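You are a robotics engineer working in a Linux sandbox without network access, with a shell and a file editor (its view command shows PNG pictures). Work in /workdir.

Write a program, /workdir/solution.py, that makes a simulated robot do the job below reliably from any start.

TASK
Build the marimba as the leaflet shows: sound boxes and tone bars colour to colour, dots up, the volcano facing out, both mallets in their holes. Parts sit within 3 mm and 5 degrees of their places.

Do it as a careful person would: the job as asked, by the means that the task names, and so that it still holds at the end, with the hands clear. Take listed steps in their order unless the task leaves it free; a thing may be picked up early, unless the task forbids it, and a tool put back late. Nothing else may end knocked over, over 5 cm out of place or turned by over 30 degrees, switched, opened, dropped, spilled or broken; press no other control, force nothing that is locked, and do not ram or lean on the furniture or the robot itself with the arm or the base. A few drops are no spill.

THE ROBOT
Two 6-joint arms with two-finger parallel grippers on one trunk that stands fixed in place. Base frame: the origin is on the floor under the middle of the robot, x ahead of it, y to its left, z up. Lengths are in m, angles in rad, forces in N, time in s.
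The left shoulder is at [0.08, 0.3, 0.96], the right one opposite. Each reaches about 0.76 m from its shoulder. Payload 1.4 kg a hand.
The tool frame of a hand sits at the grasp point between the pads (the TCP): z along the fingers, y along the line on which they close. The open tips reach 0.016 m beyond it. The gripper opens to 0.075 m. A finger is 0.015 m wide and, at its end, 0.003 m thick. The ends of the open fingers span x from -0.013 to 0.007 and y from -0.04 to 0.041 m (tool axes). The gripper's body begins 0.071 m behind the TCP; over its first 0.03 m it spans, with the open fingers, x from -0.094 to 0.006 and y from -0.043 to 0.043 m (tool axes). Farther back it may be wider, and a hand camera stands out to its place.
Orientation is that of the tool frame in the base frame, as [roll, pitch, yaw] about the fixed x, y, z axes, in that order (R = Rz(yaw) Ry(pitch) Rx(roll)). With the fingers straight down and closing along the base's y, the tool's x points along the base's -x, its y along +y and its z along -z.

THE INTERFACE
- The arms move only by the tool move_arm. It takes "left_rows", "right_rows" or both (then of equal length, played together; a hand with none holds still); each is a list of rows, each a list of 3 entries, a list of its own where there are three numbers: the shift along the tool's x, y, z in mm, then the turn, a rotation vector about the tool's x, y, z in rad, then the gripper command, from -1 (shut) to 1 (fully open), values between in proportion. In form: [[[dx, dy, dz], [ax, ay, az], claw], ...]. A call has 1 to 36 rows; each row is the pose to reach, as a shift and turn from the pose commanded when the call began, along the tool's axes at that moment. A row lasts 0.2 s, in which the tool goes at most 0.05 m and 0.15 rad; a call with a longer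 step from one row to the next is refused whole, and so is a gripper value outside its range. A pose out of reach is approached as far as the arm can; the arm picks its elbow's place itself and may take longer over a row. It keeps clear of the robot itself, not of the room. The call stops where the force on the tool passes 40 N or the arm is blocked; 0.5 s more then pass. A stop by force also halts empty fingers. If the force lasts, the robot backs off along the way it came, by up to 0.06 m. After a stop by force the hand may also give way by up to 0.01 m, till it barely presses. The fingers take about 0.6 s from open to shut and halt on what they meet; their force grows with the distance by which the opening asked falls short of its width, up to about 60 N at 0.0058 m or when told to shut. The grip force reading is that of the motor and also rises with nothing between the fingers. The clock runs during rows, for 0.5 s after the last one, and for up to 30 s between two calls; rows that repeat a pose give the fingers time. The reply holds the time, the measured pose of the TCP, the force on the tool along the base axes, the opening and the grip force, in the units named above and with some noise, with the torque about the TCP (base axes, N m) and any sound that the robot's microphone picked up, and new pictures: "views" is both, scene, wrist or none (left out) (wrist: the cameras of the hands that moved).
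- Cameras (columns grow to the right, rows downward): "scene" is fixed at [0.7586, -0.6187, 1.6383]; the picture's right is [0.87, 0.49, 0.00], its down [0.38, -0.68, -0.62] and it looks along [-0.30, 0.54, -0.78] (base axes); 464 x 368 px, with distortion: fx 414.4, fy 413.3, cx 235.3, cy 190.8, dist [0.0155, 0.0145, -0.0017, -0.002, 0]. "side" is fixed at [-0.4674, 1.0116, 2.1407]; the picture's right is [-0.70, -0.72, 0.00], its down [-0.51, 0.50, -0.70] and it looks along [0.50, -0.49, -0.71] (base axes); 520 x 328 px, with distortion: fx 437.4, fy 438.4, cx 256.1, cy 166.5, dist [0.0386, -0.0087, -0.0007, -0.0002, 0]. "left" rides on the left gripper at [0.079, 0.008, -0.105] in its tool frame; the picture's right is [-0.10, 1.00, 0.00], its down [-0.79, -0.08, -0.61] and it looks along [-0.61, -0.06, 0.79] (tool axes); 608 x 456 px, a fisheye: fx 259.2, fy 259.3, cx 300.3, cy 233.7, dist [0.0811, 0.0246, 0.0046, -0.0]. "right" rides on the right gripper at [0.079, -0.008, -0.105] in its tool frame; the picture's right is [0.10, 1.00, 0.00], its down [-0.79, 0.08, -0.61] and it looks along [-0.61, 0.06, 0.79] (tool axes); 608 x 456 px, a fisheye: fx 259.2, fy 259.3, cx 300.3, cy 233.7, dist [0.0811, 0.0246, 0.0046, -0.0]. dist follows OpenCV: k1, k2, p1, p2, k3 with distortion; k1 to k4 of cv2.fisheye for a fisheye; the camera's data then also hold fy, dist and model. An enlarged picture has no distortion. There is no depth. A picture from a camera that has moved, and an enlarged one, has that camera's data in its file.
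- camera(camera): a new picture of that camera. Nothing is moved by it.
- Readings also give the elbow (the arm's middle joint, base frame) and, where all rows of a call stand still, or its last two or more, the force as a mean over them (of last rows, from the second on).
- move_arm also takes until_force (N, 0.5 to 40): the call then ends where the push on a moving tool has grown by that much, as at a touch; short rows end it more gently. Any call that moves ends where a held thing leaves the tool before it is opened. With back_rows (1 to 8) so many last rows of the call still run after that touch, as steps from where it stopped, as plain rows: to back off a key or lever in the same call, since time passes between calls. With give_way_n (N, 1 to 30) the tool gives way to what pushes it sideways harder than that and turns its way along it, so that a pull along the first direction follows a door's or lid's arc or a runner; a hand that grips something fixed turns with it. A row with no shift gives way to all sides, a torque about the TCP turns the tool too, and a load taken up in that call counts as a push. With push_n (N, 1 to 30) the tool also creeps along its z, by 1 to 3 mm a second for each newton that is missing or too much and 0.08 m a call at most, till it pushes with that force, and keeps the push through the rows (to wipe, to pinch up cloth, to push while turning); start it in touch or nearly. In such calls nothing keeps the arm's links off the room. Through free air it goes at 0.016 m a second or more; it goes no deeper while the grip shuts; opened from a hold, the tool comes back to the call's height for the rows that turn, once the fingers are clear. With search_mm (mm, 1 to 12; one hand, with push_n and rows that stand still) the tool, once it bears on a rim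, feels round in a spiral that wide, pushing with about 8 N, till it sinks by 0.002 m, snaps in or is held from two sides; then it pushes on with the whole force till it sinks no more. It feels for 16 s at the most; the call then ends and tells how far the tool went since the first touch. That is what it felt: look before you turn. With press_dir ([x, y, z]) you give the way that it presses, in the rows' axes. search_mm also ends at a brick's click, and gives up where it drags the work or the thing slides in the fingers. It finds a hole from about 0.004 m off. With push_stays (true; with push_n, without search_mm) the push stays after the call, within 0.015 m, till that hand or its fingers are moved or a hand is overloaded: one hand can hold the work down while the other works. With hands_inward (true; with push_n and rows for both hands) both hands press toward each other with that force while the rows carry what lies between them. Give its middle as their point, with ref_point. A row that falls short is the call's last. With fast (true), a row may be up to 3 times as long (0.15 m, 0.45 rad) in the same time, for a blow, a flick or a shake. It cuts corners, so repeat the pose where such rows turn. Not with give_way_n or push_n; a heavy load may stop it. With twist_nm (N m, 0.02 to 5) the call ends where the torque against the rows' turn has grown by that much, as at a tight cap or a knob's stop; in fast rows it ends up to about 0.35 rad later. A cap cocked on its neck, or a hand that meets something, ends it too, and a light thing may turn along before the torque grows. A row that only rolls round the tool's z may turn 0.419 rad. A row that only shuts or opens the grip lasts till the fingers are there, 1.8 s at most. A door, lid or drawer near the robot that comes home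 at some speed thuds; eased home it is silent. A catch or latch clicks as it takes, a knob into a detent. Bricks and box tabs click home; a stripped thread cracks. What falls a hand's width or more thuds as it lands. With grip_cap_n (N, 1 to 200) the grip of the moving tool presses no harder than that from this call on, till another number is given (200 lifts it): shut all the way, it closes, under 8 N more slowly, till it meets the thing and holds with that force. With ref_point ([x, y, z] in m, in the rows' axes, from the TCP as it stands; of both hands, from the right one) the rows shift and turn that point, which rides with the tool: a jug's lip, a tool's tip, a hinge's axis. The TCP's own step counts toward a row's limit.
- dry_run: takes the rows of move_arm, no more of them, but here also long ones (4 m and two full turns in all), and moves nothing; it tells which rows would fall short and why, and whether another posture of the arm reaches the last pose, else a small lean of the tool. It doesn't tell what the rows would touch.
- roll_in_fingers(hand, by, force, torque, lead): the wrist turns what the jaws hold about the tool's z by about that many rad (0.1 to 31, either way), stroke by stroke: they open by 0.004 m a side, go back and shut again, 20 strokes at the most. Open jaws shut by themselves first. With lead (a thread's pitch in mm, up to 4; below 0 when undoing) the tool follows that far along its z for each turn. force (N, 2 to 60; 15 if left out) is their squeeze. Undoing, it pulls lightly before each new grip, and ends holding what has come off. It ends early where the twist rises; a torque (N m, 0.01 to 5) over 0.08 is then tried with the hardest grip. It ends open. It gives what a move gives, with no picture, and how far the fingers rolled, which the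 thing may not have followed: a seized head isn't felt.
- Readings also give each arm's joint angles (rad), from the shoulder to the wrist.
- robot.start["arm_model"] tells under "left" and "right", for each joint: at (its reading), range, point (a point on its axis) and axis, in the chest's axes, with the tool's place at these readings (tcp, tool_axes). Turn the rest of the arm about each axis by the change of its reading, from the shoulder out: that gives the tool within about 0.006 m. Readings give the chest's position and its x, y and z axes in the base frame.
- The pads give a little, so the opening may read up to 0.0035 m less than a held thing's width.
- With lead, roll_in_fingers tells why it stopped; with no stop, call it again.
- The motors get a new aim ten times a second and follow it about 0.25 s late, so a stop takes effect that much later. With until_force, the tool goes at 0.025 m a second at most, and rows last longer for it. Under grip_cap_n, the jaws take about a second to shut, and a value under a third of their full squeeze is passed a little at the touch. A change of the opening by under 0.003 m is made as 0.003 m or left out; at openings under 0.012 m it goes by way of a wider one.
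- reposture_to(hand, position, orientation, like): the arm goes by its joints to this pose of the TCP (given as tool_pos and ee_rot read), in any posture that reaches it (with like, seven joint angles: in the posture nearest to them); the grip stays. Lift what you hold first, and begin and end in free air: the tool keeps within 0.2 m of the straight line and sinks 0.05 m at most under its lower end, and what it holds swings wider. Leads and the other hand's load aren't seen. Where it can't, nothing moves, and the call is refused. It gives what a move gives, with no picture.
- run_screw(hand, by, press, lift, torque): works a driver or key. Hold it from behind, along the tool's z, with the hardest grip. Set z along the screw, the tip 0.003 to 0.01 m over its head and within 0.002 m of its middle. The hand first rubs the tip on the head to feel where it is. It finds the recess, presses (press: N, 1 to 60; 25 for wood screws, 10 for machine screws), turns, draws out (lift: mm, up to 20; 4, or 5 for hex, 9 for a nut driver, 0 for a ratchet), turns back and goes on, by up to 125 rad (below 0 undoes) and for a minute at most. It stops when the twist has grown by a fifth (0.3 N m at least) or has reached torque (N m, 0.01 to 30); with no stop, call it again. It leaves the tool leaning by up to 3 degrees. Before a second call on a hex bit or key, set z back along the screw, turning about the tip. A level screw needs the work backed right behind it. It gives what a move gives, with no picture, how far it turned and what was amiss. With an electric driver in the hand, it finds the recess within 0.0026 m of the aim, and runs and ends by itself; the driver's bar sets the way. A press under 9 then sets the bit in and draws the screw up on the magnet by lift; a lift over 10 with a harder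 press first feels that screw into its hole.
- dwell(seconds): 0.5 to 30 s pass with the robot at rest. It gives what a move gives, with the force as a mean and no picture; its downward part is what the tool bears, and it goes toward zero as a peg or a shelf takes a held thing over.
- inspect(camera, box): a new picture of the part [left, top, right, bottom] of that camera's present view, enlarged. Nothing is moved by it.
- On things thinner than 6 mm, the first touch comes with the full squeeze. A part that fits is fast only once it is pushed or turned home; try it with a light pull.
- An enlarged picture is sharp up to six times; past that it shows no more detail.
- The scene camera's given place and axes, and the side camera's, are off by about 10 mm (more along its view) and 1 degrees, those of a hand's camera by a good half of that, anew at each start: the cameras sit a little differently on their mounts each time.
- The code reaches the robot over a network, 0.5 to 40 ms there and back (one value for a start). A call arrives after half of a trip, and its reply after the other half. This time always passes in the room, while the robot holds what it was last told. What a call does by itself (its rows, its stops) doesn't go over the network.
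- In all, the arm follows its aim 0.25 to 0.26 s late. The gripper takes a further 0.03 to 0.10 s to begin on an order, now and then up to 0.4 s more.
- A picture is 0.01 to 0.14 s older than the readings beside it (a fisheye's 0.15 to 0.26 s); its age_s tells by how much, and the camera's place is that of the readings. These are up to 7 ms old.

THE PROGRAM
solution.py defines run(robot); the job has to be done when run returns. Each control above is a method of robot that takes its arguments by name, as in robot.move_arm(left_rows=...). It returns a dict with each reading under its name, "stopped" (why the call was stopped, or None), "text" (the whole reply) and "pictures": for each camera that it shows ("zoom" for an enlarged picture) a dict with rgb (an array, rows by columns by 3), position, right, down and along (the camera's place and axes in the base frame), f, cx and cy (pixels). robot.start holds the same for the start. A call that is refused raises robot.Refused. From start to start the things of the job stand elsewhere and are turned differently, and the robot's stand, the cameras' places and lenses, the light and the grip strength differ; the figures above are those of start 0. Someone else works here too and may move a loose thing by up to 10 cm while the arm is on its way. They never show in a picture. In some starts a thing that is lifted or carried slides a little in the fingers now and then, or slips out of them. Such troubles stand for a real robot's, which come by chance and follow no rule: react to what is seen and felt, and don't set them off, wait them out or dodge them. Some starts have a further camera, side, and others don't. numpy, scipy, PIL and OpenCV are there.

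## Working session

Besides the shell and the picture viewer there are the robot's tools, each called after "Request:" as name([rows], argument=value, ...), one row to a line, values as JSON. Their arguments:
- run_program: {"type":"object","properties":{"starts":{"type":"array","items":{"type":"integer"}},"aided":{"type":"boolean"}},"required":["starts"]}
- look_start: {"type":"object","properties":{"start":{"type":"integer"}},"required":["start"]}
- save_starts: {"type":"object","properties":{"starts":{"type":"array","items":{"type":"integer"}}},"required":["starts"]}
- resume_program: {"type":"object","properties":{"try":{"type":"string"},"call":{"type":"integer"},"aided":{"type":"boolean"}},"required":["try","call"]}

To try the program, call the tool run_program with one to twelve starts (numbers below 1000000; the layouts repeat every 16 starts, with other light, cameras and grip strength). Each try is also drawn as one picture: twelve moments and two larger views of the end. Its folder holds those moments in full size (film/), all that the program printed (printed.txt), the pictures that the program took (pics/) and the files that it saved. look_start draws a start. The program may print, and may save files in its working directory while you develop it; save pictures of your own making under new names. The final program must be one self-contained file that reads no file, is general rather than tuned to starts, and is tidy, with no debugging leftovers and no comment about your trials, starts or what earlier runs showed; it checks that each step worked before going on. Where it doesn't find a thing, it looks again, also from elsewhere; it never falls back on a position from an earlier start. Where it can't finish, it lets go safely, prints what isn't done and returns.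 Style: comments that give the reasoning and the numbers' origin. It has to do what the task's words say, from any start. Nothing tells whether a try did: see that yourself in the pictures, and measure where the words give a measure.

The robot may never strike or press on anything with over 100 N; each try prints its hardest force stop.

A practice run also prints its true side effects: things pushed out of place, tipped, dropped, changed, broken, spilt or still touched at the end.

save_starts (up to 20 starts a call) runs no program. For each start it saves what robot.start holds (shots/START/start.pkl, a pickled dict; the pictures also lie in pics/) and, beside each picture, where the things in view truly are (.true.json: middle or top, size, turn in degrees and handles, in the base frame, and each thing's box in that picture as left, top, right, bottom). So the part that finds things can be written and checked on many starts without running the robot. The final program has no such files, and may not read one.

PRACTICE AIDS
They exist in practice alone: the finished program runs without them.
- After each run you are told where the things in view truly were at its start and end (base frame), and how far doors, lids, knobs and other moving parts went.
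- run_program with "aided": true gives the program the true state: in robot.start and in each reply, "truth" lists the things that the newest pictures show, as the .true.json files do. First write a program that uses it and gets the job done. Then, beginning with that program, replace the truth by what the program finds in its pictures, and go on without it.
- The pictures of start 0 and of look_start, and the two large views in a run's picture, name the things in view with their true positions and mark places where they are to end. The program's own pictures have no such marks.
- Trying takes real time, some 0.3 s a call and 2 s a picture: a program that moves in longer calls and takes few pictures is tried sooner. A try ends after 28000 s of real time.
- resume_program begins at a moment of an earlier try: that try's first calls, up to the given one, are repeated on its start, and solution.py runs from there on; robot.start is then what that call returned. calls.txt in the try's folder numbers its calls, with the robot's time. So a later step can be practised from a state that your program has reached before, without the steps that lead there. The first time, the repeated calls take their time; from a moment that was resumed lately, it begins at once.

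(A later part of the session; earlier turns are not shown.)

View /workdir/v/s.png

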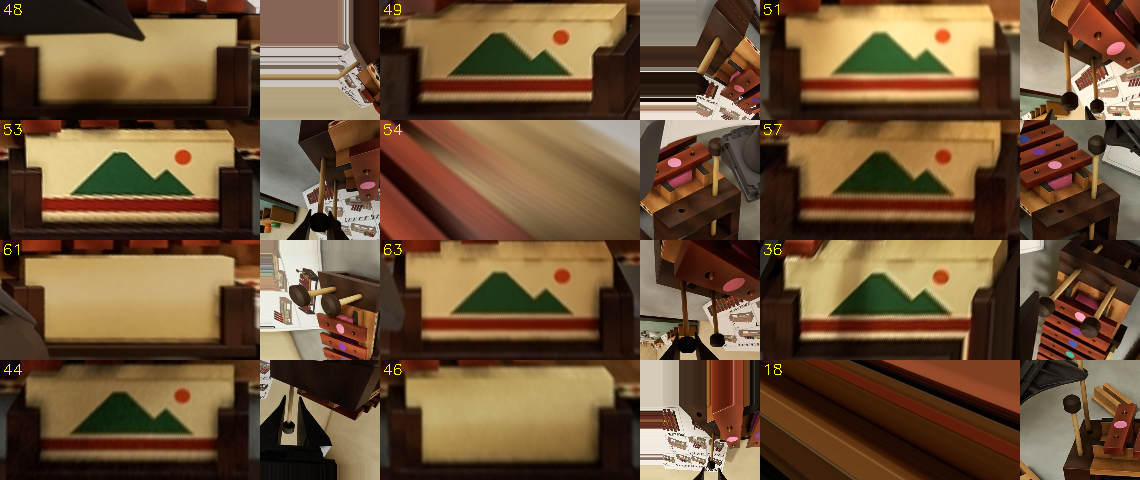

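```bash
cd /workdir; wc -l src/*; ls dev runs | head -120
```

```text
   114 src/a_geom.py
   214 src/b_shape.py
   148 src/c_models.py
   306 src/d_fit.py
   361 src/e_arm.py
   191 src/f_find.py
   567 src/g_world.py
   337 src/h_plan.py
   302 src/i_hands.py
   318 src/j_nudge.py
   334 src/k_task.py
  3192 total
dev:
build.py
c1.py
c10.py
c11.py
c2.py
c3.py
c4.py
c5.py
c6.py
c7.py
c8.py
c9.py
d1.py
d2.py
d3.py
d4.py
dbg.py
draw.py
draw2.py
draw3.py
draw4.py
draw5.py
draw6.py
f1.py
g1.py
kin.py
kinsim.py
lib.py
m1.py
m2.py
m3.py
m4.py
m5.py
m6.py
mont.py
o1.py
o2.py
p1.py
p2.py
p3.py
pmodels.py
pv.py
q1.py
r1.py
r2.py
r3.py
r4.py
r5.py
r6.py
rl.py
rm.py
rp.py
rq.py
spy.py
stitch.py
sub.py
survey_base.py
t.py
t1.py
t10.py
t2.py
t3.py
t4.py
t5.py
t6.py
t7.py
t8.py
t9.py
tc.py
top.py
tri.py
truth.py
u1.py
u2.py
u3.py
u4.py
u5.py
u6.py
u7.py
x1.py
x2.py
x3.py
y1.py
y2.py
y3.py
y4.py
y5.py

runs:
002_start1
003_start9
004_start0
005_start13
005_start5
005_start8
005_start9
006_start13
006_start9
007_start10
008_start10
008_start3
009_start0
009_start1
009_start2
009_start3
009_start4
009_start5
009_start6
009_start7
010_start0
010_start10
010_start11
010_start12
010_start13
010_start14
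010_start15
010_start4
010_start8
010_start9
```

```bash
cd /workdir; cat src/c_models.py
```

```text
# ======================================================================================
# The kit, the furniture and the robot's own links, in mm, as measured in pictures of them
# ======================================================================================

TABLE_TOP = 0.74
DECK, RAIL, PIN_TOP, SILL = 117.0, 142.5, 161.0, 73.0
FINGER_TIP, MALLET_FOOT = 12.0, 29.0


def slot_x(k):
    """Where note k (0: red) sits along the frame: red at the tall wall, pink at the mallets' block."""
    return (k - 3.5) * 46


def bar_length(k):
    return 190 - 9 * k


def box_length(k):
    return 120 - 7 * k


def rail_y(x):
    """The rails run under the bars' nodes, which lie 0.224 of a bar's length from its ends."""
    return 0.276 * bar_length(x / 46 + 3.5)


def slotted(ends, middles, half_x, half_y, zs):
    """The webs of a plate between a row of slots."""
    xs = [ends[0]] + [x + side * half_x for x in middles for side in (-1, 1)] + [ends[1]]
    return [(cuboid(span, (-half_y, half_y), zs), "wood") for span in zip(xs[::2], xs[1::2])]


def disc(x, y, z, radius, paint):
    return lathe(x, y, [(radius, z), (radius, z + 0.1)], 14), paint, "round"


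def frame_shape():
    """x runs from the tall wall to the block; the panel's guides are on the -y side."""
    wall, deck_z = cuboid((-219, -201), (-84.5, 84.5), (0, RAIL)), (DECK - 9.5, DECK)
    pieces = [(wall, "dark"), (cuboid((-92, 92), (-89.4, -70), (SILL - 7, SILL)), "dark")]
    pieces += [(cuboid((200, 241.5), (-70, 70), zs), "dark") for zs in ((83, DECK), (0, 27.5))]
    pieces += slotted((-201, 200), slot_x(np.arange(8)), 14.7, 18.7, deck_z)
    blocks = [wall, pieces[1][0], cuboid((200, 241.5), (-70, 70), (0, DECK)), cuboid((-201, 200), (-70, 70), deck_z)]
    for s in (-1, 1):
        rail = np.array([(x, s * rail_y(x) + dy, z) for x in (-201, 200) for dy in (-5.3, 5.3) for z in (DECK, RAIL)])
        felt = np.c_[rail[:, :2], np.tile([RAIL, RAIL + 0.05], 4)]
        stretcher = cuboid((-201, 200), (s * 50, s * 66), (8, 24))
        pieces += [(rail, "wood"), (felt, "felt"), (stretcher, "dark"), disc(222, s * 32, DECK, 4.8, "hole"),
                   (cuboid((-201, 200), (s * 18.7, s * 70), deck_z), "wood"),
                   (cuboid((200, 241.5), (s * 52, s * 70), (27.5, 83)), "dark"),
                   (cuboid((s * 81.7, s * 92), (-89.4, -70), (SILL, DECK)), "dark")]
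        pieces += [(cuboid((s * 68.3, s * 81.7), ys, (SILL, DECK)), "dark") for ys in ((-89.4, -86), (-76.6, -70))]
        blocks += [rail, stretcher, cuboid((s * 68, s * 92), (-89.4, -70), (SILL, DECK))]
        for x in slot_x(np.arange(8)):
            y = s * rail_y(x)
            pieces.append((lathe(x, y, [(2.3, RAIL), (2.3, PIN_TOP - 4), (1.2, PIN_TOP - 0.5)], 8), "brass", "round"))
            blocks.append(cuboid((x - 2.5, x + 2.5), (y - 2.5, y + 2.5), (RAIL, PIN_TOP)))
    return Shape(pieces, blocks)


def rack_shape():
    pieces = [(cuboid((-240, 240), (-36, 36), (0, 6)), "wood")]
    pieces += slotted((-240, 240), (np.arange(8) - 3.5) * 50, 15.8, 19.9, (39, 49))
    for s in (-1, 1):
        pieces += [(cuboid((-240, 240), (s * 19.9, s * 30), (6, 49)), "wood"), disc(s * 222, 0, 49, 4.9, "hole")]
    return Shape(pieces, [pieces[0][0], cuboid((-240, 240), (-30, 30), (0, 49))])


def bar_shape(k):
    """The origin is in the middle, the dot on the +z side."""
    half = bar_length(k) / 2
    holes = [disc(0, s * rail_y(slot_x(k)), z, 3.5, "hole") for s in (-1, 1) for z in (6, -6.1)]
    return Shape([(cuboid((-15, 15), (-half, half), (-6, 6)), "bar"), disc(0, 0, 6, 10.7, COLOURS[k])] + holes)


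def box_shape(k):
    """The origin is in the middle, the collar and the mouth at the +z end."""
    top, colour = box_length(k) / 2, COLOURS[k]
    collar = frustum((15, 23, top - 20), (15, 23, top))
    body = frustum((2.3, 3.3, -top), (14, 18.4, 20 - top), (14, 18.4, top - 20))
    band, mouth = frustum((14.1, 18.5, top - 48), (14.1, 18.5, top - 36)), frustum((10.6, 14.8, top), (10.6, 14.8, top + 0.1))
    return Shape([(collar, colour), (body, "wood"), (band, colour), (mouth, "hole")], [collar, body[4:], body[:8]])


def panel_pieces(middle=0):
    """The picture is on the -y side; middle is the height of the panel's middle."""
    def painted(outline, paint, style=""):
        return [(x, y, z + middle) for x, z in outline for y in (-4.1, -4)], paint, style

    return [(cuboid((-80, 80), (-4, 4), (middle - 31, middle + 31)), "cream"),
            painted(grid((-78, 78), (-24, -14.5)), "maroon"),
            painted([(-46.5, -11.5), (-12, 20.5), (-2.5, 20.5), (31.5, -11.5)], "pine"),
            painted([(7.5, -11.5), (28.5, 8), (49.5, -11.5)], "pine"),
            painted(lathe(41, 17.5, [(6, 0)])[:, :2], "red", "round")]


def stand_pieces():
    return [(cuboid((-49.5, 49.5), ys, zs), "wood")
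            for ys, zs in (((-25, 25), (0, 6)), ((-17.3, -4.8), (6, 24.6)), ((4.8, 17.3), (6, 24.6)))]


def mallet_shape():
    """The origin is at the foot of the stick."""
    head = lathe(0, 0, [(8.5, 172), (12.8, 177), (12.8, 191), (7.5, 196)], 16)
    return Shape([(lathe(0, 0, [(3.9, 0), (3.9, 172)]), "stick", "round"), (head, "head", "round")],
                 [cuboid((-4, 4), (-4, 4), (0, 172)), cuboid((-12.5, 12.5), (-12.5, 12.5), (172, 196))])


def finger_shape(side):
    """Cross-sections (xs, ys, z) in the tool's frame with the jaws shut. What the hand's camera
    can't see of a finger, its broad root, is only in the blocks, and so is some reserve."""
    def wedges(sections):
        rings = [grid(xs, ys, (z,)) * [1, side, 1] for xs, ys, z in sections]
        return [np.vstack(pair) for pair in zip(rings, rings[1:])]

    seen = wedges([((-4.6, 6), (-0.5, 3), FINGER_TIP), ((-28.7, 6), (0.9, 6.9), -12), ((-62, 6), (3, 23), -51),
                   ((-62, 6), (3.7, 25), -64)])
    blocks = wedges([((-5, 6.5), (0, 3.2), FINGER_TIP + 0.5), ((-30, 6.5), (0, 7.2), -12), ((-50, 6.5), (1, 16), -33),
                     ((-97, 6.5), (2, 23), -48), ((-97, 6.5), (3, 27), -66)])
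    return Shape([(piece, "robot") for piece in seen], blocks)


def link_shape(*cuboids):
    return Shape([(cuboid(*spans), "robot", "mute") for spans in cuboids])


def seat(x, y, z):
    return shift(MM * np.array([x, y, z], float))


FRAME, RACK = frame_shape(), rack_shape()
BARS, BOXES = [bar_shape(k) for k in range(8)], [box_shape(k) for k in range(8)]
PANEL, MALLET = Shape(panel_pieces(), [panel_pieces()[0][0]]), mallet_shape()
STAND, STANDING_PANEL, IN_STAND = Shape(stand_pieces()), Shape(stand_pieces() + panel_pieces(41)), seat(0, 0, 41)
LEAFLET = Shape([([(x, y + dy, z) for x in (-210, 210) for y, z in ((0, 0), (149, 265)) for dy in (0, 2)], "paper")],
                [[(x, y, z) for x in (-210, 210) for z, ys in ((0, (-1, 180)), (265, (148, 180))) for y in ys]])
TABLE = Shape([(cuboid((0, 720), (-800, 800), (-30, 0)), "table", "mute")])
FINGERS = [finger_shape(side) for side in (-1, 1)]
# The hand is its plate, its round motor (two crossed blocks), the camera and the camera's stalk.
HAND = link_shape(((-94, 6), (-43, 43), (-87, -64)), ((-73, -15), (-18, 18), (-200, -87)),
                  ((-62, -26), (-29, 29), (-200, -87)), ((-85, -72), (-17, 17), (-109, -87)),
                  ((73, 101), (-22, 22), (-133, -103)), ((-15, 73), (-8, 8), (-124, -112)))
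WRIST = link_shape(((-30, 30), (-36, 36), (44, 104)), ((30, 100), (-28, 28), (-28, 28)), ((0, 70), (-32, 32), (20, 74)))
FOREARM_LINK = link_shape(((-34, 34), (-38, 38), (-34, 34)), ((-90, -30), (-28, 28), (0, 230)))
UPPER_LINK = link_shape(((-30, 30), (-36, 36), (125, 264)))
TRUNK = link_shape(((-81, 162), (-433, 433), (805, 858)), ((-80, -20), (-30, 30), (858, 1500)),
                   ((12, 123), (247, 353), (858, 995)), ((12, 123), (-353, -247), (858, 995)))
```

```bash
cd /workdir; cat src/f_find.py src/k_task.py
```

```text
# ======================================================================================
# Finding things: poses are tried out against the colours of many pictures at once
# ======================================================================================

class Evidence:
    """What some views show that a scene doesn't account for."""

    def __init__(self, views, scene):
        self.charts = [(view, *view.chart(scene)) for view in views]

    def near(self, point, most):
        """Keep the views that show that place best."""
        def worth(chart):
            points = point + grid(*[(-0.025, 0, 0.025)] * 3)
            return self.read(chart, points.T, 0)[0].size / max(norm(chart[0].eye - point) / chart[0].f, 0.0007) ** 0.5

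        chosen = Evidence([], [])
        chosen.charts = sorted(self.charts, key=worth, reverse=True)[:most]
        return chosen

    @staticmethod
    def read(chart, points, paints, normals=None, rivals=()):
        """For those of the points (3, n) that are in sight: their index, the gain in log odds if they had
        these paints rather than the scene's or a rival one, and how squarely and closely they are seen."""
        view, depth, expected = chart
        sight = points - view.eye[:, None].astype(np.float32)
        x, y, z = view.T[:3, :3].T.astype(np.float32) @ sight
        scale = view.f / np.maximum(z, 1e-3)
        u, v = x * scale + np.float32(view.centre[0] + 0.5), y * scale + np.float32(view.centre[1] + 0.5)
        facing = np.ones_like(z) if normals is None else -(normals * sight).sum(0)
        index = np.nonzero((z > 0.03) & (u > 0) & (u < view.size[0]) & (v > 0) & (v < view.size[1]) & (facing > 0))[0]
        u, v, far = u[index].astype(int), v[index].astype(int), np.sqrt(x[index] ** 2 + y[index] ** 2 + z[index] ** 2)
        cell = v // view.CELL * depth.shape[1] + u // view.CELL
        # Where rivals are named, only the known counts as a background: the room may have any colour.
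        clear = (far < depth.ravel()[cell] + 0.004) & (depth.ravel()[cell] < (5 if rivals else 10))
        index, far, codes = index[clear], far[clear], view.codes[v[clear], u[clear]]
        gain = (ODDS[codes, paints if np.isscalar(paints) else paints[index]]
                - np.max([ODDS[codes, other] for other in (expected.ravel()[cell[clear]], *rivals)], 0))
        return index, gain, facing[index] / far * np.minimum(1, (0.0012 * view.f / far) ** 2)

    def score(self, shape, T, count=150):
        """For poses (n, 4, 4): the gain summed over the surface in sight, and that surface (cm2)."""
        skin, R = shape.skin[:count], T[:, :3, :3].astype(np.float32)
        points = np.moveaxis(R @ skin.T.astype(np.float32) + T[:, :3, 3:].astype(np.float32), 1, 0).reshape(3, -1)
        normals = np.moveaxis(R @ shape.skin_normals[:count].T.astype(np.float32), 1, 0).reshape(3, -1)
        paints, total, seen = np.tile(shape.skin_paints[:count], len(T)), 0, 0
        for chart in self.charts:
            index, gain, weight = self.read(chart, points, paints, normals)
            total = total + np.bincount(index // len(skin), gain * weight, len(T))
            seen = seen + np.bincount(index // len(skin), weight, len(T))
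        return np.array([total, seen]) * shape.area * 1e4 / len(skin)

    def lead(self, thing, paint):
        """By how much a note's colour fits a thing's patches of it better than the table, wood or another note's."""
        if paint >= len(COLOURS):
            return 1.0
        patch = thing.shape.skin_paints == paint
        points = carry(thing.T, thing.shape.skin[patch]).T
        normals = thing.T[:3, :3] @ thing.shape.skin_normals[patch].T
        rivals = [paint, PAINT["table"], PAINT["wood"]] + list(range(len(COLOURS)))
        sums = np.array([[(gain @ weight, weight.sum()) for _, gain, weight in
                          (self.read(chart, points, rival, normals) for chart in self.charts)] for rival in rivals]).sum(1)
        return (sums[0, 0] - sums[np.not_equal(rivals, paint), 0].max()) / (sums[0, 1] + 1)

    def spots(self, paint, points, count):
        """The points that look most like a paint from all sides, at least 35 mm apart."""
        heat, found, columns = np.zeros(len(points)), [], np.ascontiguousarray(points.T, np.float32)
        for chart in self.charts:
            index, gain, _ = self.read(chart, columns, paint, rivals=(PAINT["unknown"], PAINT["wood"]))
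            heat[index] += np.where(gain > 0, gain, 0.6 * gain)
        while len(found) < count and heat.max() > 0:
            found.append(points[heat.argmax()])
            heat[norm(points - found[-1]) < 0.035] = 0
        return found

    def climb(self, shape, T, shifts, turns, count=150, rounds=6, tries=120):
        """Cross-entropy search for a better pose, never sunk into the table."""
        rng, spread = np.random.default_rng(0), np.concatenate([np.broadcast_to(shifts, 3), np.broadcast_to(turns, 3)])
        for _ in range(rounds):
            twists = rng.standard_normal((tries, 6)) * spread * (np.arange(tries) > 0)[:, None]
            middle = spot(T, shape.middle)
            trials = pose(rexp(twists[:, 3:]), middle + twists[:, :3]) @ shift(-middle) @ T
            if spread[2]:
                trials[:, 2, 3] += np.maximum(TABLE_TOP - carry(trials, shape.hull)[..., 2].min(1), 0)
            order = np.argsort(-self.score(shape, trials, count)[0])
            T, spread = trials[order[0]], 0.3 * spread + 0.55 * np.sqrt((twists[order[:tries // 8]] ** 2).mean(0))
        return T


def flat_poses(xs, ys, yaws):
    x, y, yaw = grid(xs, ys, yaws).T
    return pose(rz(yaw), np.c_[x, y, np.full(len(x), TABLE_TOP)])


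def sliding(things, shifts, turn):
    """The freedom of things that lie on the table."""
    return Freedom(things, shift(things[0].centre), (shifts, shifts, 0), (0, 0, turn))


def distinct(poses, scores, count, shape, apart):
    """The best poses whose points lie, on average, at least `apart` from those of a better one."""
    chosen, points, scores = [], carry(poses, shape.skin[:12]), np.array(scores, float)
    while len(chosen) < count and np.isfinite(scores.max()):
        best = scores.argmax()
        chosen.append(poses[best])
        scores[norm(points - points[best]).mean(1) < apart] = -np.inf
    return chosen


def flat_guesses(evidence, shape, poses, count, step):
    """The best few of many poses on the table, each improved."""
    scores = np.concatenate([evidence.score(shape, part, 80)[0] for part in np.array_split(poses, len(poses) // 1500 + 1)])
    return [evidence.climb(shape, T, (step, step, 0), (0, 0, step / shape.radius), 400, tries=40)
            for T in distinct(poses, scores, count, shape, 3 * step)]


def loose_guesses(evidence, shape, paint, places, count=3):
    """Likely poses of a small part that has a patch of this paint, in any attitude. Most parts
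    lie on the table or stand upright, so most of the poses tried do."""
    rng, guesses = np.random.default_rng(0), []
    marks = shape.skin[shape.skin_paints == paint]
    sides = np.array([np.eye(3), np.eye(3), rx(np.pi), rx(np.pi / 2), rx(-np.pi / 2), ry(np.pi / 2), ry(-np.pi / 2)])
    for place in evidence.spots(paint, places, count):
        local = evidence.near(place, 7)
        level = rz(rng.uniform(0, 2 * np.pi, 1100)) @ sides[rng.integers(len(sides), size=1100)]
        R = np.concatenate([level, Rotation.random(900, rng).as_matrix()])
        poses = pose(R, place - np.einsum("nij,nj->ni", R, marks[rng.integers(len(marks), size=len(R))]))
        height = carry(poses, shape.hull)[..., 2].min(1) - TABLE_TOP
        poses[:, 2, 3] -= height * ((height < 0) | (np.arange(len(R)) < len(level)) & (height < 0.012))
        scores = local.score(shape, poses, 60)[0] - 1e6 * (height < -0.012)
        guesses += [(score, local, T) for T in distinct(poses, scores, 4, shape, 0.015)
                    for score in local.score(shape, T[None])[0]]
    guesses.sort(key=lambda guess: -guess[0])
    return [local.climb(shape, T, 0.005, 0.15) for _, local, T in guesses[:2 * count]]


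def lain_down(thing):
    """If a thing is close to lying on a side of its hull, on the table, that very pose."""
    shape, R = thing.shape, thing.T[:3, :3]
    down = R @ shape.sides[(shape.sides @ R[2]).argmin()]
    T = shift(thing.centre) @ pose(rexp(np.cross(down, -UP))) @ shift(-thing.centre) @ thing.T
    T[2, 3] += TABLE_TOP - carry(T, shape.hull)[:, 2].min()
    return T if down[2] < -0.95 and norm(carry(T, shape.hull) - carry(thing.T, shape.hull)).max() < 0.007 else None


def polish(thing, views, scene, flat=False):
    """Fit a thing's edges in the views that show it best. Lying flat is far likelier than nearly so."""
    scene = [other for other in scene if other is not thing] + [thing]
    sized = [(len(Edges(view, [thing], scene, spacing=12)), k) for k, view in enumerate(views)
             if view.holds(view.project(thing.centre)[0], -thing.shape.radius * view.f / 0.2)]
    views = [views[k] for size, k in sorted(sized, reverse=True)[:6] if size > 4]
    if not views:
        return 0.0
    turn, tilted = 0.003 / thing.shape.radius, (-1, None)
    if not flat:
        fit(views, [thing], scene, [Freedom([thing], shift(thing.centre), 0.003, 1.5 * turn)])
        tilted, level = (match(views, thing, scene)[0], thing.T), lain_down(thing)
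        if level is None:
            return tilted[0]
        thing.T = level
    fit(views, [thing], scene, [sliding([thing], 0.004 if flat else 0.002, turn)])
    agreement = match(views, thing, scene)[0]
    if agreement < tilted[0] - 0.12:
        agreement, thing.T = tilted
    return agreement


def quarter_rolled(thing):
    T = thing.T @ pose(rz(np.pi / 2))
    return shift((carry(thing.T, thing.shape.hull)[:, 2].min() - carry(T, thing.shape.hull)[:, 2].min()) * UP) @ T


def choose(thing, guesses, views, evidence, scene, flat=False):
    """Move a thing to the guess that fits best in colours and edges; gives its mean gain and its match.
    A box is nearly square, so it is also tried on its other side."""
    def tried(T):
        thing.T = T
        edges = polish(thing, views, scene, flat)
        total, seen = evidence.score(thing.shape, thing.T[None], 600)[:, 0]
        return total * (edges + 0.2) ** np.sign(total), total / (seen + 5), edges, thing.T

    if not guesses:
        return 0, 0
    scores = evidence.score(thing.shape, np.array(guesses), 400)[0]
    good = scores >= scores.max() - 0.4 * abs(scores.max())
    best = max(map(tried, distinct(np.array(guesses)[good], scores[good], 4, thing.shape, 0.004)), key=lambda result: result[0])
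    if thing.shape in BOXES and not flat:
        thing.T = best[3]
        best = max(best, tried(evidence.climb(thing.shape, quarter_rolled(thing), 0.003, 0.04, rounds=3)), key=lambda result: result[0])
    _, gain, edges, thing.T = best
    return gain, edges
# ======================================================================================
# The job
# ======================================================================================

# The leaflet's steps after the frame. Within a step the order is free.
STEPS = [BOX_NAMES[:4], BOX_NAMES[4:], ["panel"], BAR_NAMES[:4], BAR_NAMES[4:], MALLET_NAMES]
HANDOVER_PRICE, EASY_TAKING, FAIR_TAKING, FAIR_PRICE, EASY_NUDGE = 1.5, 2.8, 4.5, 9, 12
# A build takes about 60 steps. Far beyond that, or after the same setback many times, it is given up.
MOST_STEPS, MOST_REPEATS = 220, 8

# How a part gets to its seat: the stop at which it is taken (None if it is in hand), and the handovers on the way.
Plan = collections.namedtuple("Plan", "cost start meetings")


def usable_grasps(world, thing):
    grasps = grasps_of(thing.shape)
    return Grasps(grasps.T, grasps.width, grasps.cost + world.shunning(thing, grasps.T))


def takings(world, arm, thing):
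    return stops_to_take(world, arm, thing, usable_grasps(world, thing).leaning(leans_at(thing.shape, thing.T)), HOME)


def joined(stops):
    return Grasps(*(np.concatenate([getattr(stop.grasp, column) for stop in stops]) for column in ("T", "width", "cost", "number")))


def plan_for(world, thing):
    """The cheapest way to the seat: in one grasp, or from hand to hand once or twice. None if there is none."""
    holder, grasps = world.holder(thing), usable_grasps(world, thing)
    takes = {} if holder else {arm: takings(world, arm, thing) for arm in world.arms.values()}
    if not holder and not any(takes.values()):
        return None
    puts = {arm: stops_to_put(world, arm, thing, grasps, HOME) for arm in world.arms.values()}
    plans = [Plan(np.inf, None, [])]
    if holder:
        held = present_grasp(holder)
        stop = stops_to_put(world, holder, thing, held, HOME).best()
        plans += [Plan(stop.cost + world.shunning(thing, held.T)[0], None, [])] if stop else []
    for arm, take_at in takes.items():
        both, i, j = np.intersect1d(take_at.grasps.number, puts[arm].grasps.number, return_indices=True)
        for k in assorted(grasps.T[both], take_at.cost[i] + puts[arm].cost[j] - grasps.cost[both], 20):
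            if take_at[i[k]] and puts[arm][j[k]]:
                plans.append(Plan(take_at[i[k]].cost + puts[arm][j[k]].cost - grasps.cost[both[k]], take_at[i[k]], []))
    best = min(plans, key=lambda plan: plan.cost)
    if best.cost < HANDOVER_PRICE + 1:
        return best
    firsts = ([(holder, None, held, 0)] if holder else
              [(arm, stop, stop.grasp, stop.cost) for arm, stops in takes.items() for stop in stops.some(12)])
    lasts = {arm: stops.some(24) for arm, stops in puts.items()}
    middles, chains = grasps[assorted(grasps.T, grasps.cost, 90)], []
    onward = {arm: np.array([crowding(stop.grasp, middles) + stop.cost for stop in stops]) for arm, stops in lasts.items()}
    for arm, start, grasp, cost in firsts:
        stops = lasts[world.other(arm)]
        for stop, price in zip(stops, crowding(grasp, joined(stops)) if stops else ()):
            chains.append((cost + HANDOVER_PRICE + price + stop.cost, arm, start, [grasp, stop.grasp]))
        if lasts[arm]:
            prices = cost + 2 * HANDOVER_PRICE + crowding(grasp, middles) + middles.cost + onward[arm]
            chains += [(prices[last, k], arm, start, [grasp, middles[[k]], lasts[arm][last].grasp])
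                       for last, k in zip(*np.nonzero(prices <= np.sort(prices, None)[:60].max()))]
    known = {}
    for cost, arm, start, chain_ in sorted(chains, key=lambda entry: entry[0]):
        if cost + 0.6 >= best.cost or len(known) > (25 if np.isfinite(best.cost) else 150):
            break
        meetings = []
        for giver, given, taken in zip((arm, world.other(arm)), chain_, chain_[1:]):
            key = giver.name, given.number[0], taken.number[0], given is not chain_[0]
            if all(meetings) and key not in known:
                known[key] = meeting(world, giver, thing, given, taken)
            meetings.append(known.get(key))
        if all(meetings) and cost + sum(each.cost for each in meetings) < best.cost:
            best = Plan(cost + sum(each.cost for each in meetings), start, meetings)
    return best if np.isfinite(best.cost) else None


def best_taking(world, thing):
    stops = [takings(world, arm, thing).best() for arm in world.arms.values()]
    return min(filter(None, stops), key=lambda stop: stop.cost, default=None)


def taking_price(world, thing):
    stop = best_taking(world, thing)
    return stop.cost if stop else np.inf


def seating_price(world, thing):
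    stops = [stops_to_put(world, arm, thing, grasps_of(thing.shape), HOME).best() for arm in world.arms.values()]
    return min((stop.cost for stop in stops if stop), default=np.inf)


def do_best(options, dearest=np.inf):
    """Carry out the cheapest of some (price, action) if it is cheap enough; gives whether it was."""
    price, action = min(options, key=lambda option: option[0])
    TRACE('options', [round(option[0], 1) for option in options])
    if price < dearest:
        action()
    return price < dearest


class Job:
    def __init__(self, robot):
        self.world, self.first_poses, self.effort = World(robot), {}, 1

    def due(self):
        """The parts that are still to be fitted in the earliest step that has any."""
        return next(filter(None, ([name for name in step if name not in self.world.seated] for step in STEPS)), [])

    def strayed(self, thing, poses):
        """How far furniture is from where it was first seen, as a share of the 5 cm or 30 degrees allowed."""
        first = self.first_poses.setdefault(thing.name, thing.T)
        turn = (poses @ inv(first))[..., :2, 0]
        return np.maximum(norm(spot(poses, thing.shape.middle) - spot(first, thing.shape.middle)) / 0.05,
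                          np.abs(np.arctan2(turn[..., 1], turn[..., 0])) / (30 * DEG))

    def nudging(self, thing, aim, rounds, loads=None):
        """The price of nudging a thing, and a function that makes the first stroke."""
        price, plan = Nudges(self.world, thing, loads or dict.fromkeys(self.world.arms.values())).first(aim, rounds * self.effort)
        return price, lambda: nudge(self.world, thing, plan)

    def set_aside(self, thing):
        stop = best_taking(self.world, thing)
        if stop:
            TRACE('do', 'aside', thing, stop)
            take(self.world, thing, stop)
            lay_down(self.world, stop.arm)
        return bool(stop)

    # ---- ways to help a part that can't be fitted as matters stand

    def freeing(self, thing, lead=None):
        """What to nudge so that a part becomes clearly easier to take, and the aim of that.
        It is the part itself, or the stand that it is in, unless something in the way is named."""
        world, limit = self.world, taking_price(self.world, thing) - 1.5
        if lead:
            prices, lure = hindrance_prices(world, lead, thing), out_of_line(lead, thing) if lead.shape is FRAME else no_lure
        else:
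            lead = world["stand"] if "stand" in world.things and thing in world.group(world["stand"]) else thing
            prices, lure = grasp_prices(world, lead, thing.shape, thing.T[None], TAKING_SLACKS), ways_to_the_open(world, lead)

        def rough(poses):
            found = prices(poses)
            return np.where(found < limit, found, np.inf)

        def exact():
            price = taking_price(world, thing)
            return price if price < limit else np.inf

        def toll(poses):
            """Furniture that is moved far has to be moved back."""
            return 0 if lead is thing else np.clip(2 * self.strayed(lead, poses) - 1.4, 0, None) ** 0.5 * 2

        return lead, Aim(lambda poses: rough(poses) + toll(poses), lambda: exact() + toll(lead.T), lure)

    def bring_seat_near(self, thing):
        world, frame, place = self.world, self.world["frame"], SEATS[thing.name][:3, 3]
        limit = seating_price(world, thing) - 1.5
        if limit < 2:
            return False
        prices = grasp_prices(world, frame, thing.shape, frame.T @ berth_of(thing.name).poses[[0, 1, -2, -1]], LEAVING_SLACKS)
        return do_best([self.nudging(frame, Aim(prices, lambda: seating_price(world, thing),
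                                                lambda poses: shoulder_distance(spot(poses, place))), 3)])

    def clear_round(self, thing):
        """Take away a part that lies on it or hinders the grasp."""
        world = self.world
        near = [other for other in world.scene if other.name in PARTS and other is not thing and other.name not in world.seated
                and other.shape is not MALLET and distance(other, thing, 0.07) < 0.07]
        now, *freed = [grasp_prices(world, thing, thing.shape, thing.T[None], TAKING_SLACKS, without)(thing.T[None])[0]
                       for without in [[]] + [[other] for other in near]]
        on_top = [other.centre[2] > thing.centre[2] + 5 * MM and distance(other, thing, 4 * MM) < 4 * MM and lain_down(other) is None
                  for other in near]
        return any((freed[k] < min(now - 1, 3) or on_top[k]) and self.set_aside(near[k]) for k in np.argsort(freed))

    def pushing_away(self, name, thing, surcharge):
        """The option of sliding the rack or the frame away from a part."""
        lead = self.world.things.get(name)
        if not lead or thing in self.world.group(lead) or distance(thing, lead, 0.2) > (0.19 if name == "frame" else 0.06):
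            return []
        price, action = self.nudging(*self.freeing(thing, lead), 5 if name == "frame" else 3)
        return [(price + surcharge, action)]

    def raking(self, lead, aim):
        """The options of fetching a mallet as a rake. It is held by its head and bent toward the camera by
        about 40 degrees: so its stick can go steeply down behind the frame while the hand lies far over."""
        world, options = self.world, []
        mallets = [world[name] for name in MALLET_NAMES if name in world.things and name not in [*self.due(), *world.seated]]
        for arm, mallet in itertools.product(world.arms.values(), mallets):
            grasps = usable_grasps(world, mallet)
            x, _, z = inv(grasps.T)[:, :3, 3].T
            stop = stops_to_take(world, arm, mallet, grasps[np.hypot(x - 0.12, z - 0.15) < 0.025], HOME).best()
            if stop and shoulder_distance(mallet.centre) > norm(mallet.centre[:2] - (0.06, -0.3 * arm.side)) - MM:
                price = self.nudging(lead, aim, 5, {arm: (MALLET, inv(stop.grasp.T[0]))})[0]
                options.append((price + stop.cost + 6, functools.partial(take, world, mallet, stop)))
        return options

    def make_way(self, things):
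        """Do one thing toward one of some parts, if anything can be done. Plain remedies are taken at once;
        awkward ones are weighed against each other, and each that has been tried in vain gets dearer."""
        if any(self.bring_seat_near(thing) or self.clear_round(thing) for thing in things):
            return True
        aims = {}
        for thing in things:
            aims[thing] = self.freeing(thing)
            if do_best([self.nudging(*aims[thing], 4)], EASY_NUDGE):
                return True
        return any(do_best([self.nudging(*aims[thing], 12)] + self.raking(*aims[thing])
                           + self.pushing_away("rack", thing, 1.5) + self.pushing_away("frame", thing, 8)) for thing in things)

    # ---- the course of the work

    def go_on_with(self, arm, due):
        """The next move for a hand that holds something: a part that is due, a rake, or one that was in the way."""
        world, thing = self.world, arm.held
        plan = thing.name in due and plan_for(world, thing)
        if thing.shape is MALLET and thing.name not in due and any(
                taking_price(world, world[name]) > EASY_TAKING and do_best([self.nudging(*self.freeing(world[name]), 5, {arm: arm.load})])
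                for name in due):
            return
        TRACE('do', 'held', arm.held, plan)
        if not plan:
            lay_down(world, arm)
        elif plan.meetings:
            hand_over(world, plan.meetings[0])
        else:
            put(world, arm)

    def put_back(self, name):
        """Nudge the rack or the stand back if it has strayed."""
        thing = self.world.things.get(name)
        if not thing or self.strayed(thing, thing.T) < 0.8:
            return False
        aim = Aim(lambda poses: np.where(self.strayed(thing, poses) < 0.6, 2 * self.strayed(thing, poses), np.inf), lambda: 0.0,
                  lambda poses: 0.1 * self.strayed(thing, poses))
        return do_best([self.nudging(thing, aim, 6)])

    def step(self):
        """One move toward the goal, chosen afresh from how things stand. Gives False when nothing is left to do."""
        world, due = self.world, [name for name in self.due() if name in self.world.things]
        for arm in world.arms.values():
            if arm.held:
                self.go_on_with(arm, due)
                return True
        if any(world.seated >= set(served) and self.put_back(name) for name, served in (("rack", BOX_NAMES), ("stand", ["panel"]))):
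            return True
        plans = {}
        for name in due:
            plans[name] = plan_for(world, world[name])
            if plans[name] and (plans[name].cost < FAIR_PRICE or plans[name].start.cost < FAIR_TAKING):
                break
        else:
            if self.make_way([world[name] for name in due]):
                return True
        if not any(plans.values()):
            if due and not any(self.set_aside(world[name]) for name in due):
                # It is looked at again, and the search for nudges goes deeper.
                self.effort = min(self.effort + 1, 4)
                world.suspects.add(due[0])
                raise Setback(f"the {due[0]} can't be reached")
            return bool(due)
        name = min(filter(plans.get, plans), key=lambda name: plans[name].cost)
        TRACE('do', 'take', world[name], plans[name])
        self.effort = 1
        take(world, world[name], plans[name].start)
        return True

    def recover(self):
        """After a setback: remember what failed, and settle what the hands still hold.
        A part that has failed three times as it lies in the hand is laid down, to be taken anew."""
        world, attempt = self.world, self.world.attempt
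        world.failures += [attempt] if attempt else []
        world.attempt = None
        for arm in world.arms.values():
            if arm.held:
                arm.mishaps += bool(attempt) and attempt[0] is arm.held
                arm.grip(0)
                if arm.width < EMPTY_JAWS:
                    world.lose(arm)
            if arm.held and arm.held.name in world.suspects:
                world.has_slid(arm)
            world.back_out(arm)
        for arm in world.arms.values():
            if arm.held and arm.mishaps >= 3:
                lay_down(world, arm)

    def work(self):
        """Step after step, each from what is known by then. Looking round waits while a part is on its way
        to its seat, unless the frame is in doubt; a part that was sought in vain waits till it is needed.
        It is done when a last look finds every part in its seat."""
        world, setbacks, upset = self.world, collections.Counter(), False
        for _ in range(MOST_STEPS):
            try:
                TRACE('step', self)
                if upset:
                    self.recover()
                upset, world.attempt = False, None
                due, unseen = set(self.due()), PARTS.keys() - world.things.keys()
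                busy = any(arm.held and arm.held.name in due for arm in world.arms.values())
                doubts = [name for name in world.suspects if not world.holder(world.things.get(name, self))]
                if "frame" not in world.things:
                    world.take_stock(world.survey())
                elif "frame" in doubts or doubts and not busy:
                    world.review()
                elif not busy and (unseen - world.missed or due and due <= unseen):
                    world.review(everywhere=True)
                elif not self.step() and world.all_home():
                    return
            except Setback as setback:
                print(f"Setback: {setback}.")
                TRACE('setback', setback)
                setbacks[str(setback)] += 1
                upset = True
                if setbacks[str(setback)] == MOST_REPEATS:
                    return

    def wind_up(self):
        """Empty the hands, take them clear and tell what is left."""
        for _ in range(4):
            try:
                self.recover()
                for arm in sorted(self.world.arms.values(), key=lambda arm: not arm.held):
                    if arm.held:
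                        lay_down(self.world, arm)
                    self.world.park(arm)
                break
            except Setback as setback:
                print(f"Setback: {setback}.")
        left = [name for name in SEATS if name not in self.world.seated]
        print("Not fitted: " + ", ".join(left) + "." if left else "The marimba is built.")


def run(robot):
    job = Job(robot)
    job.work()
    job.wind_up()
```

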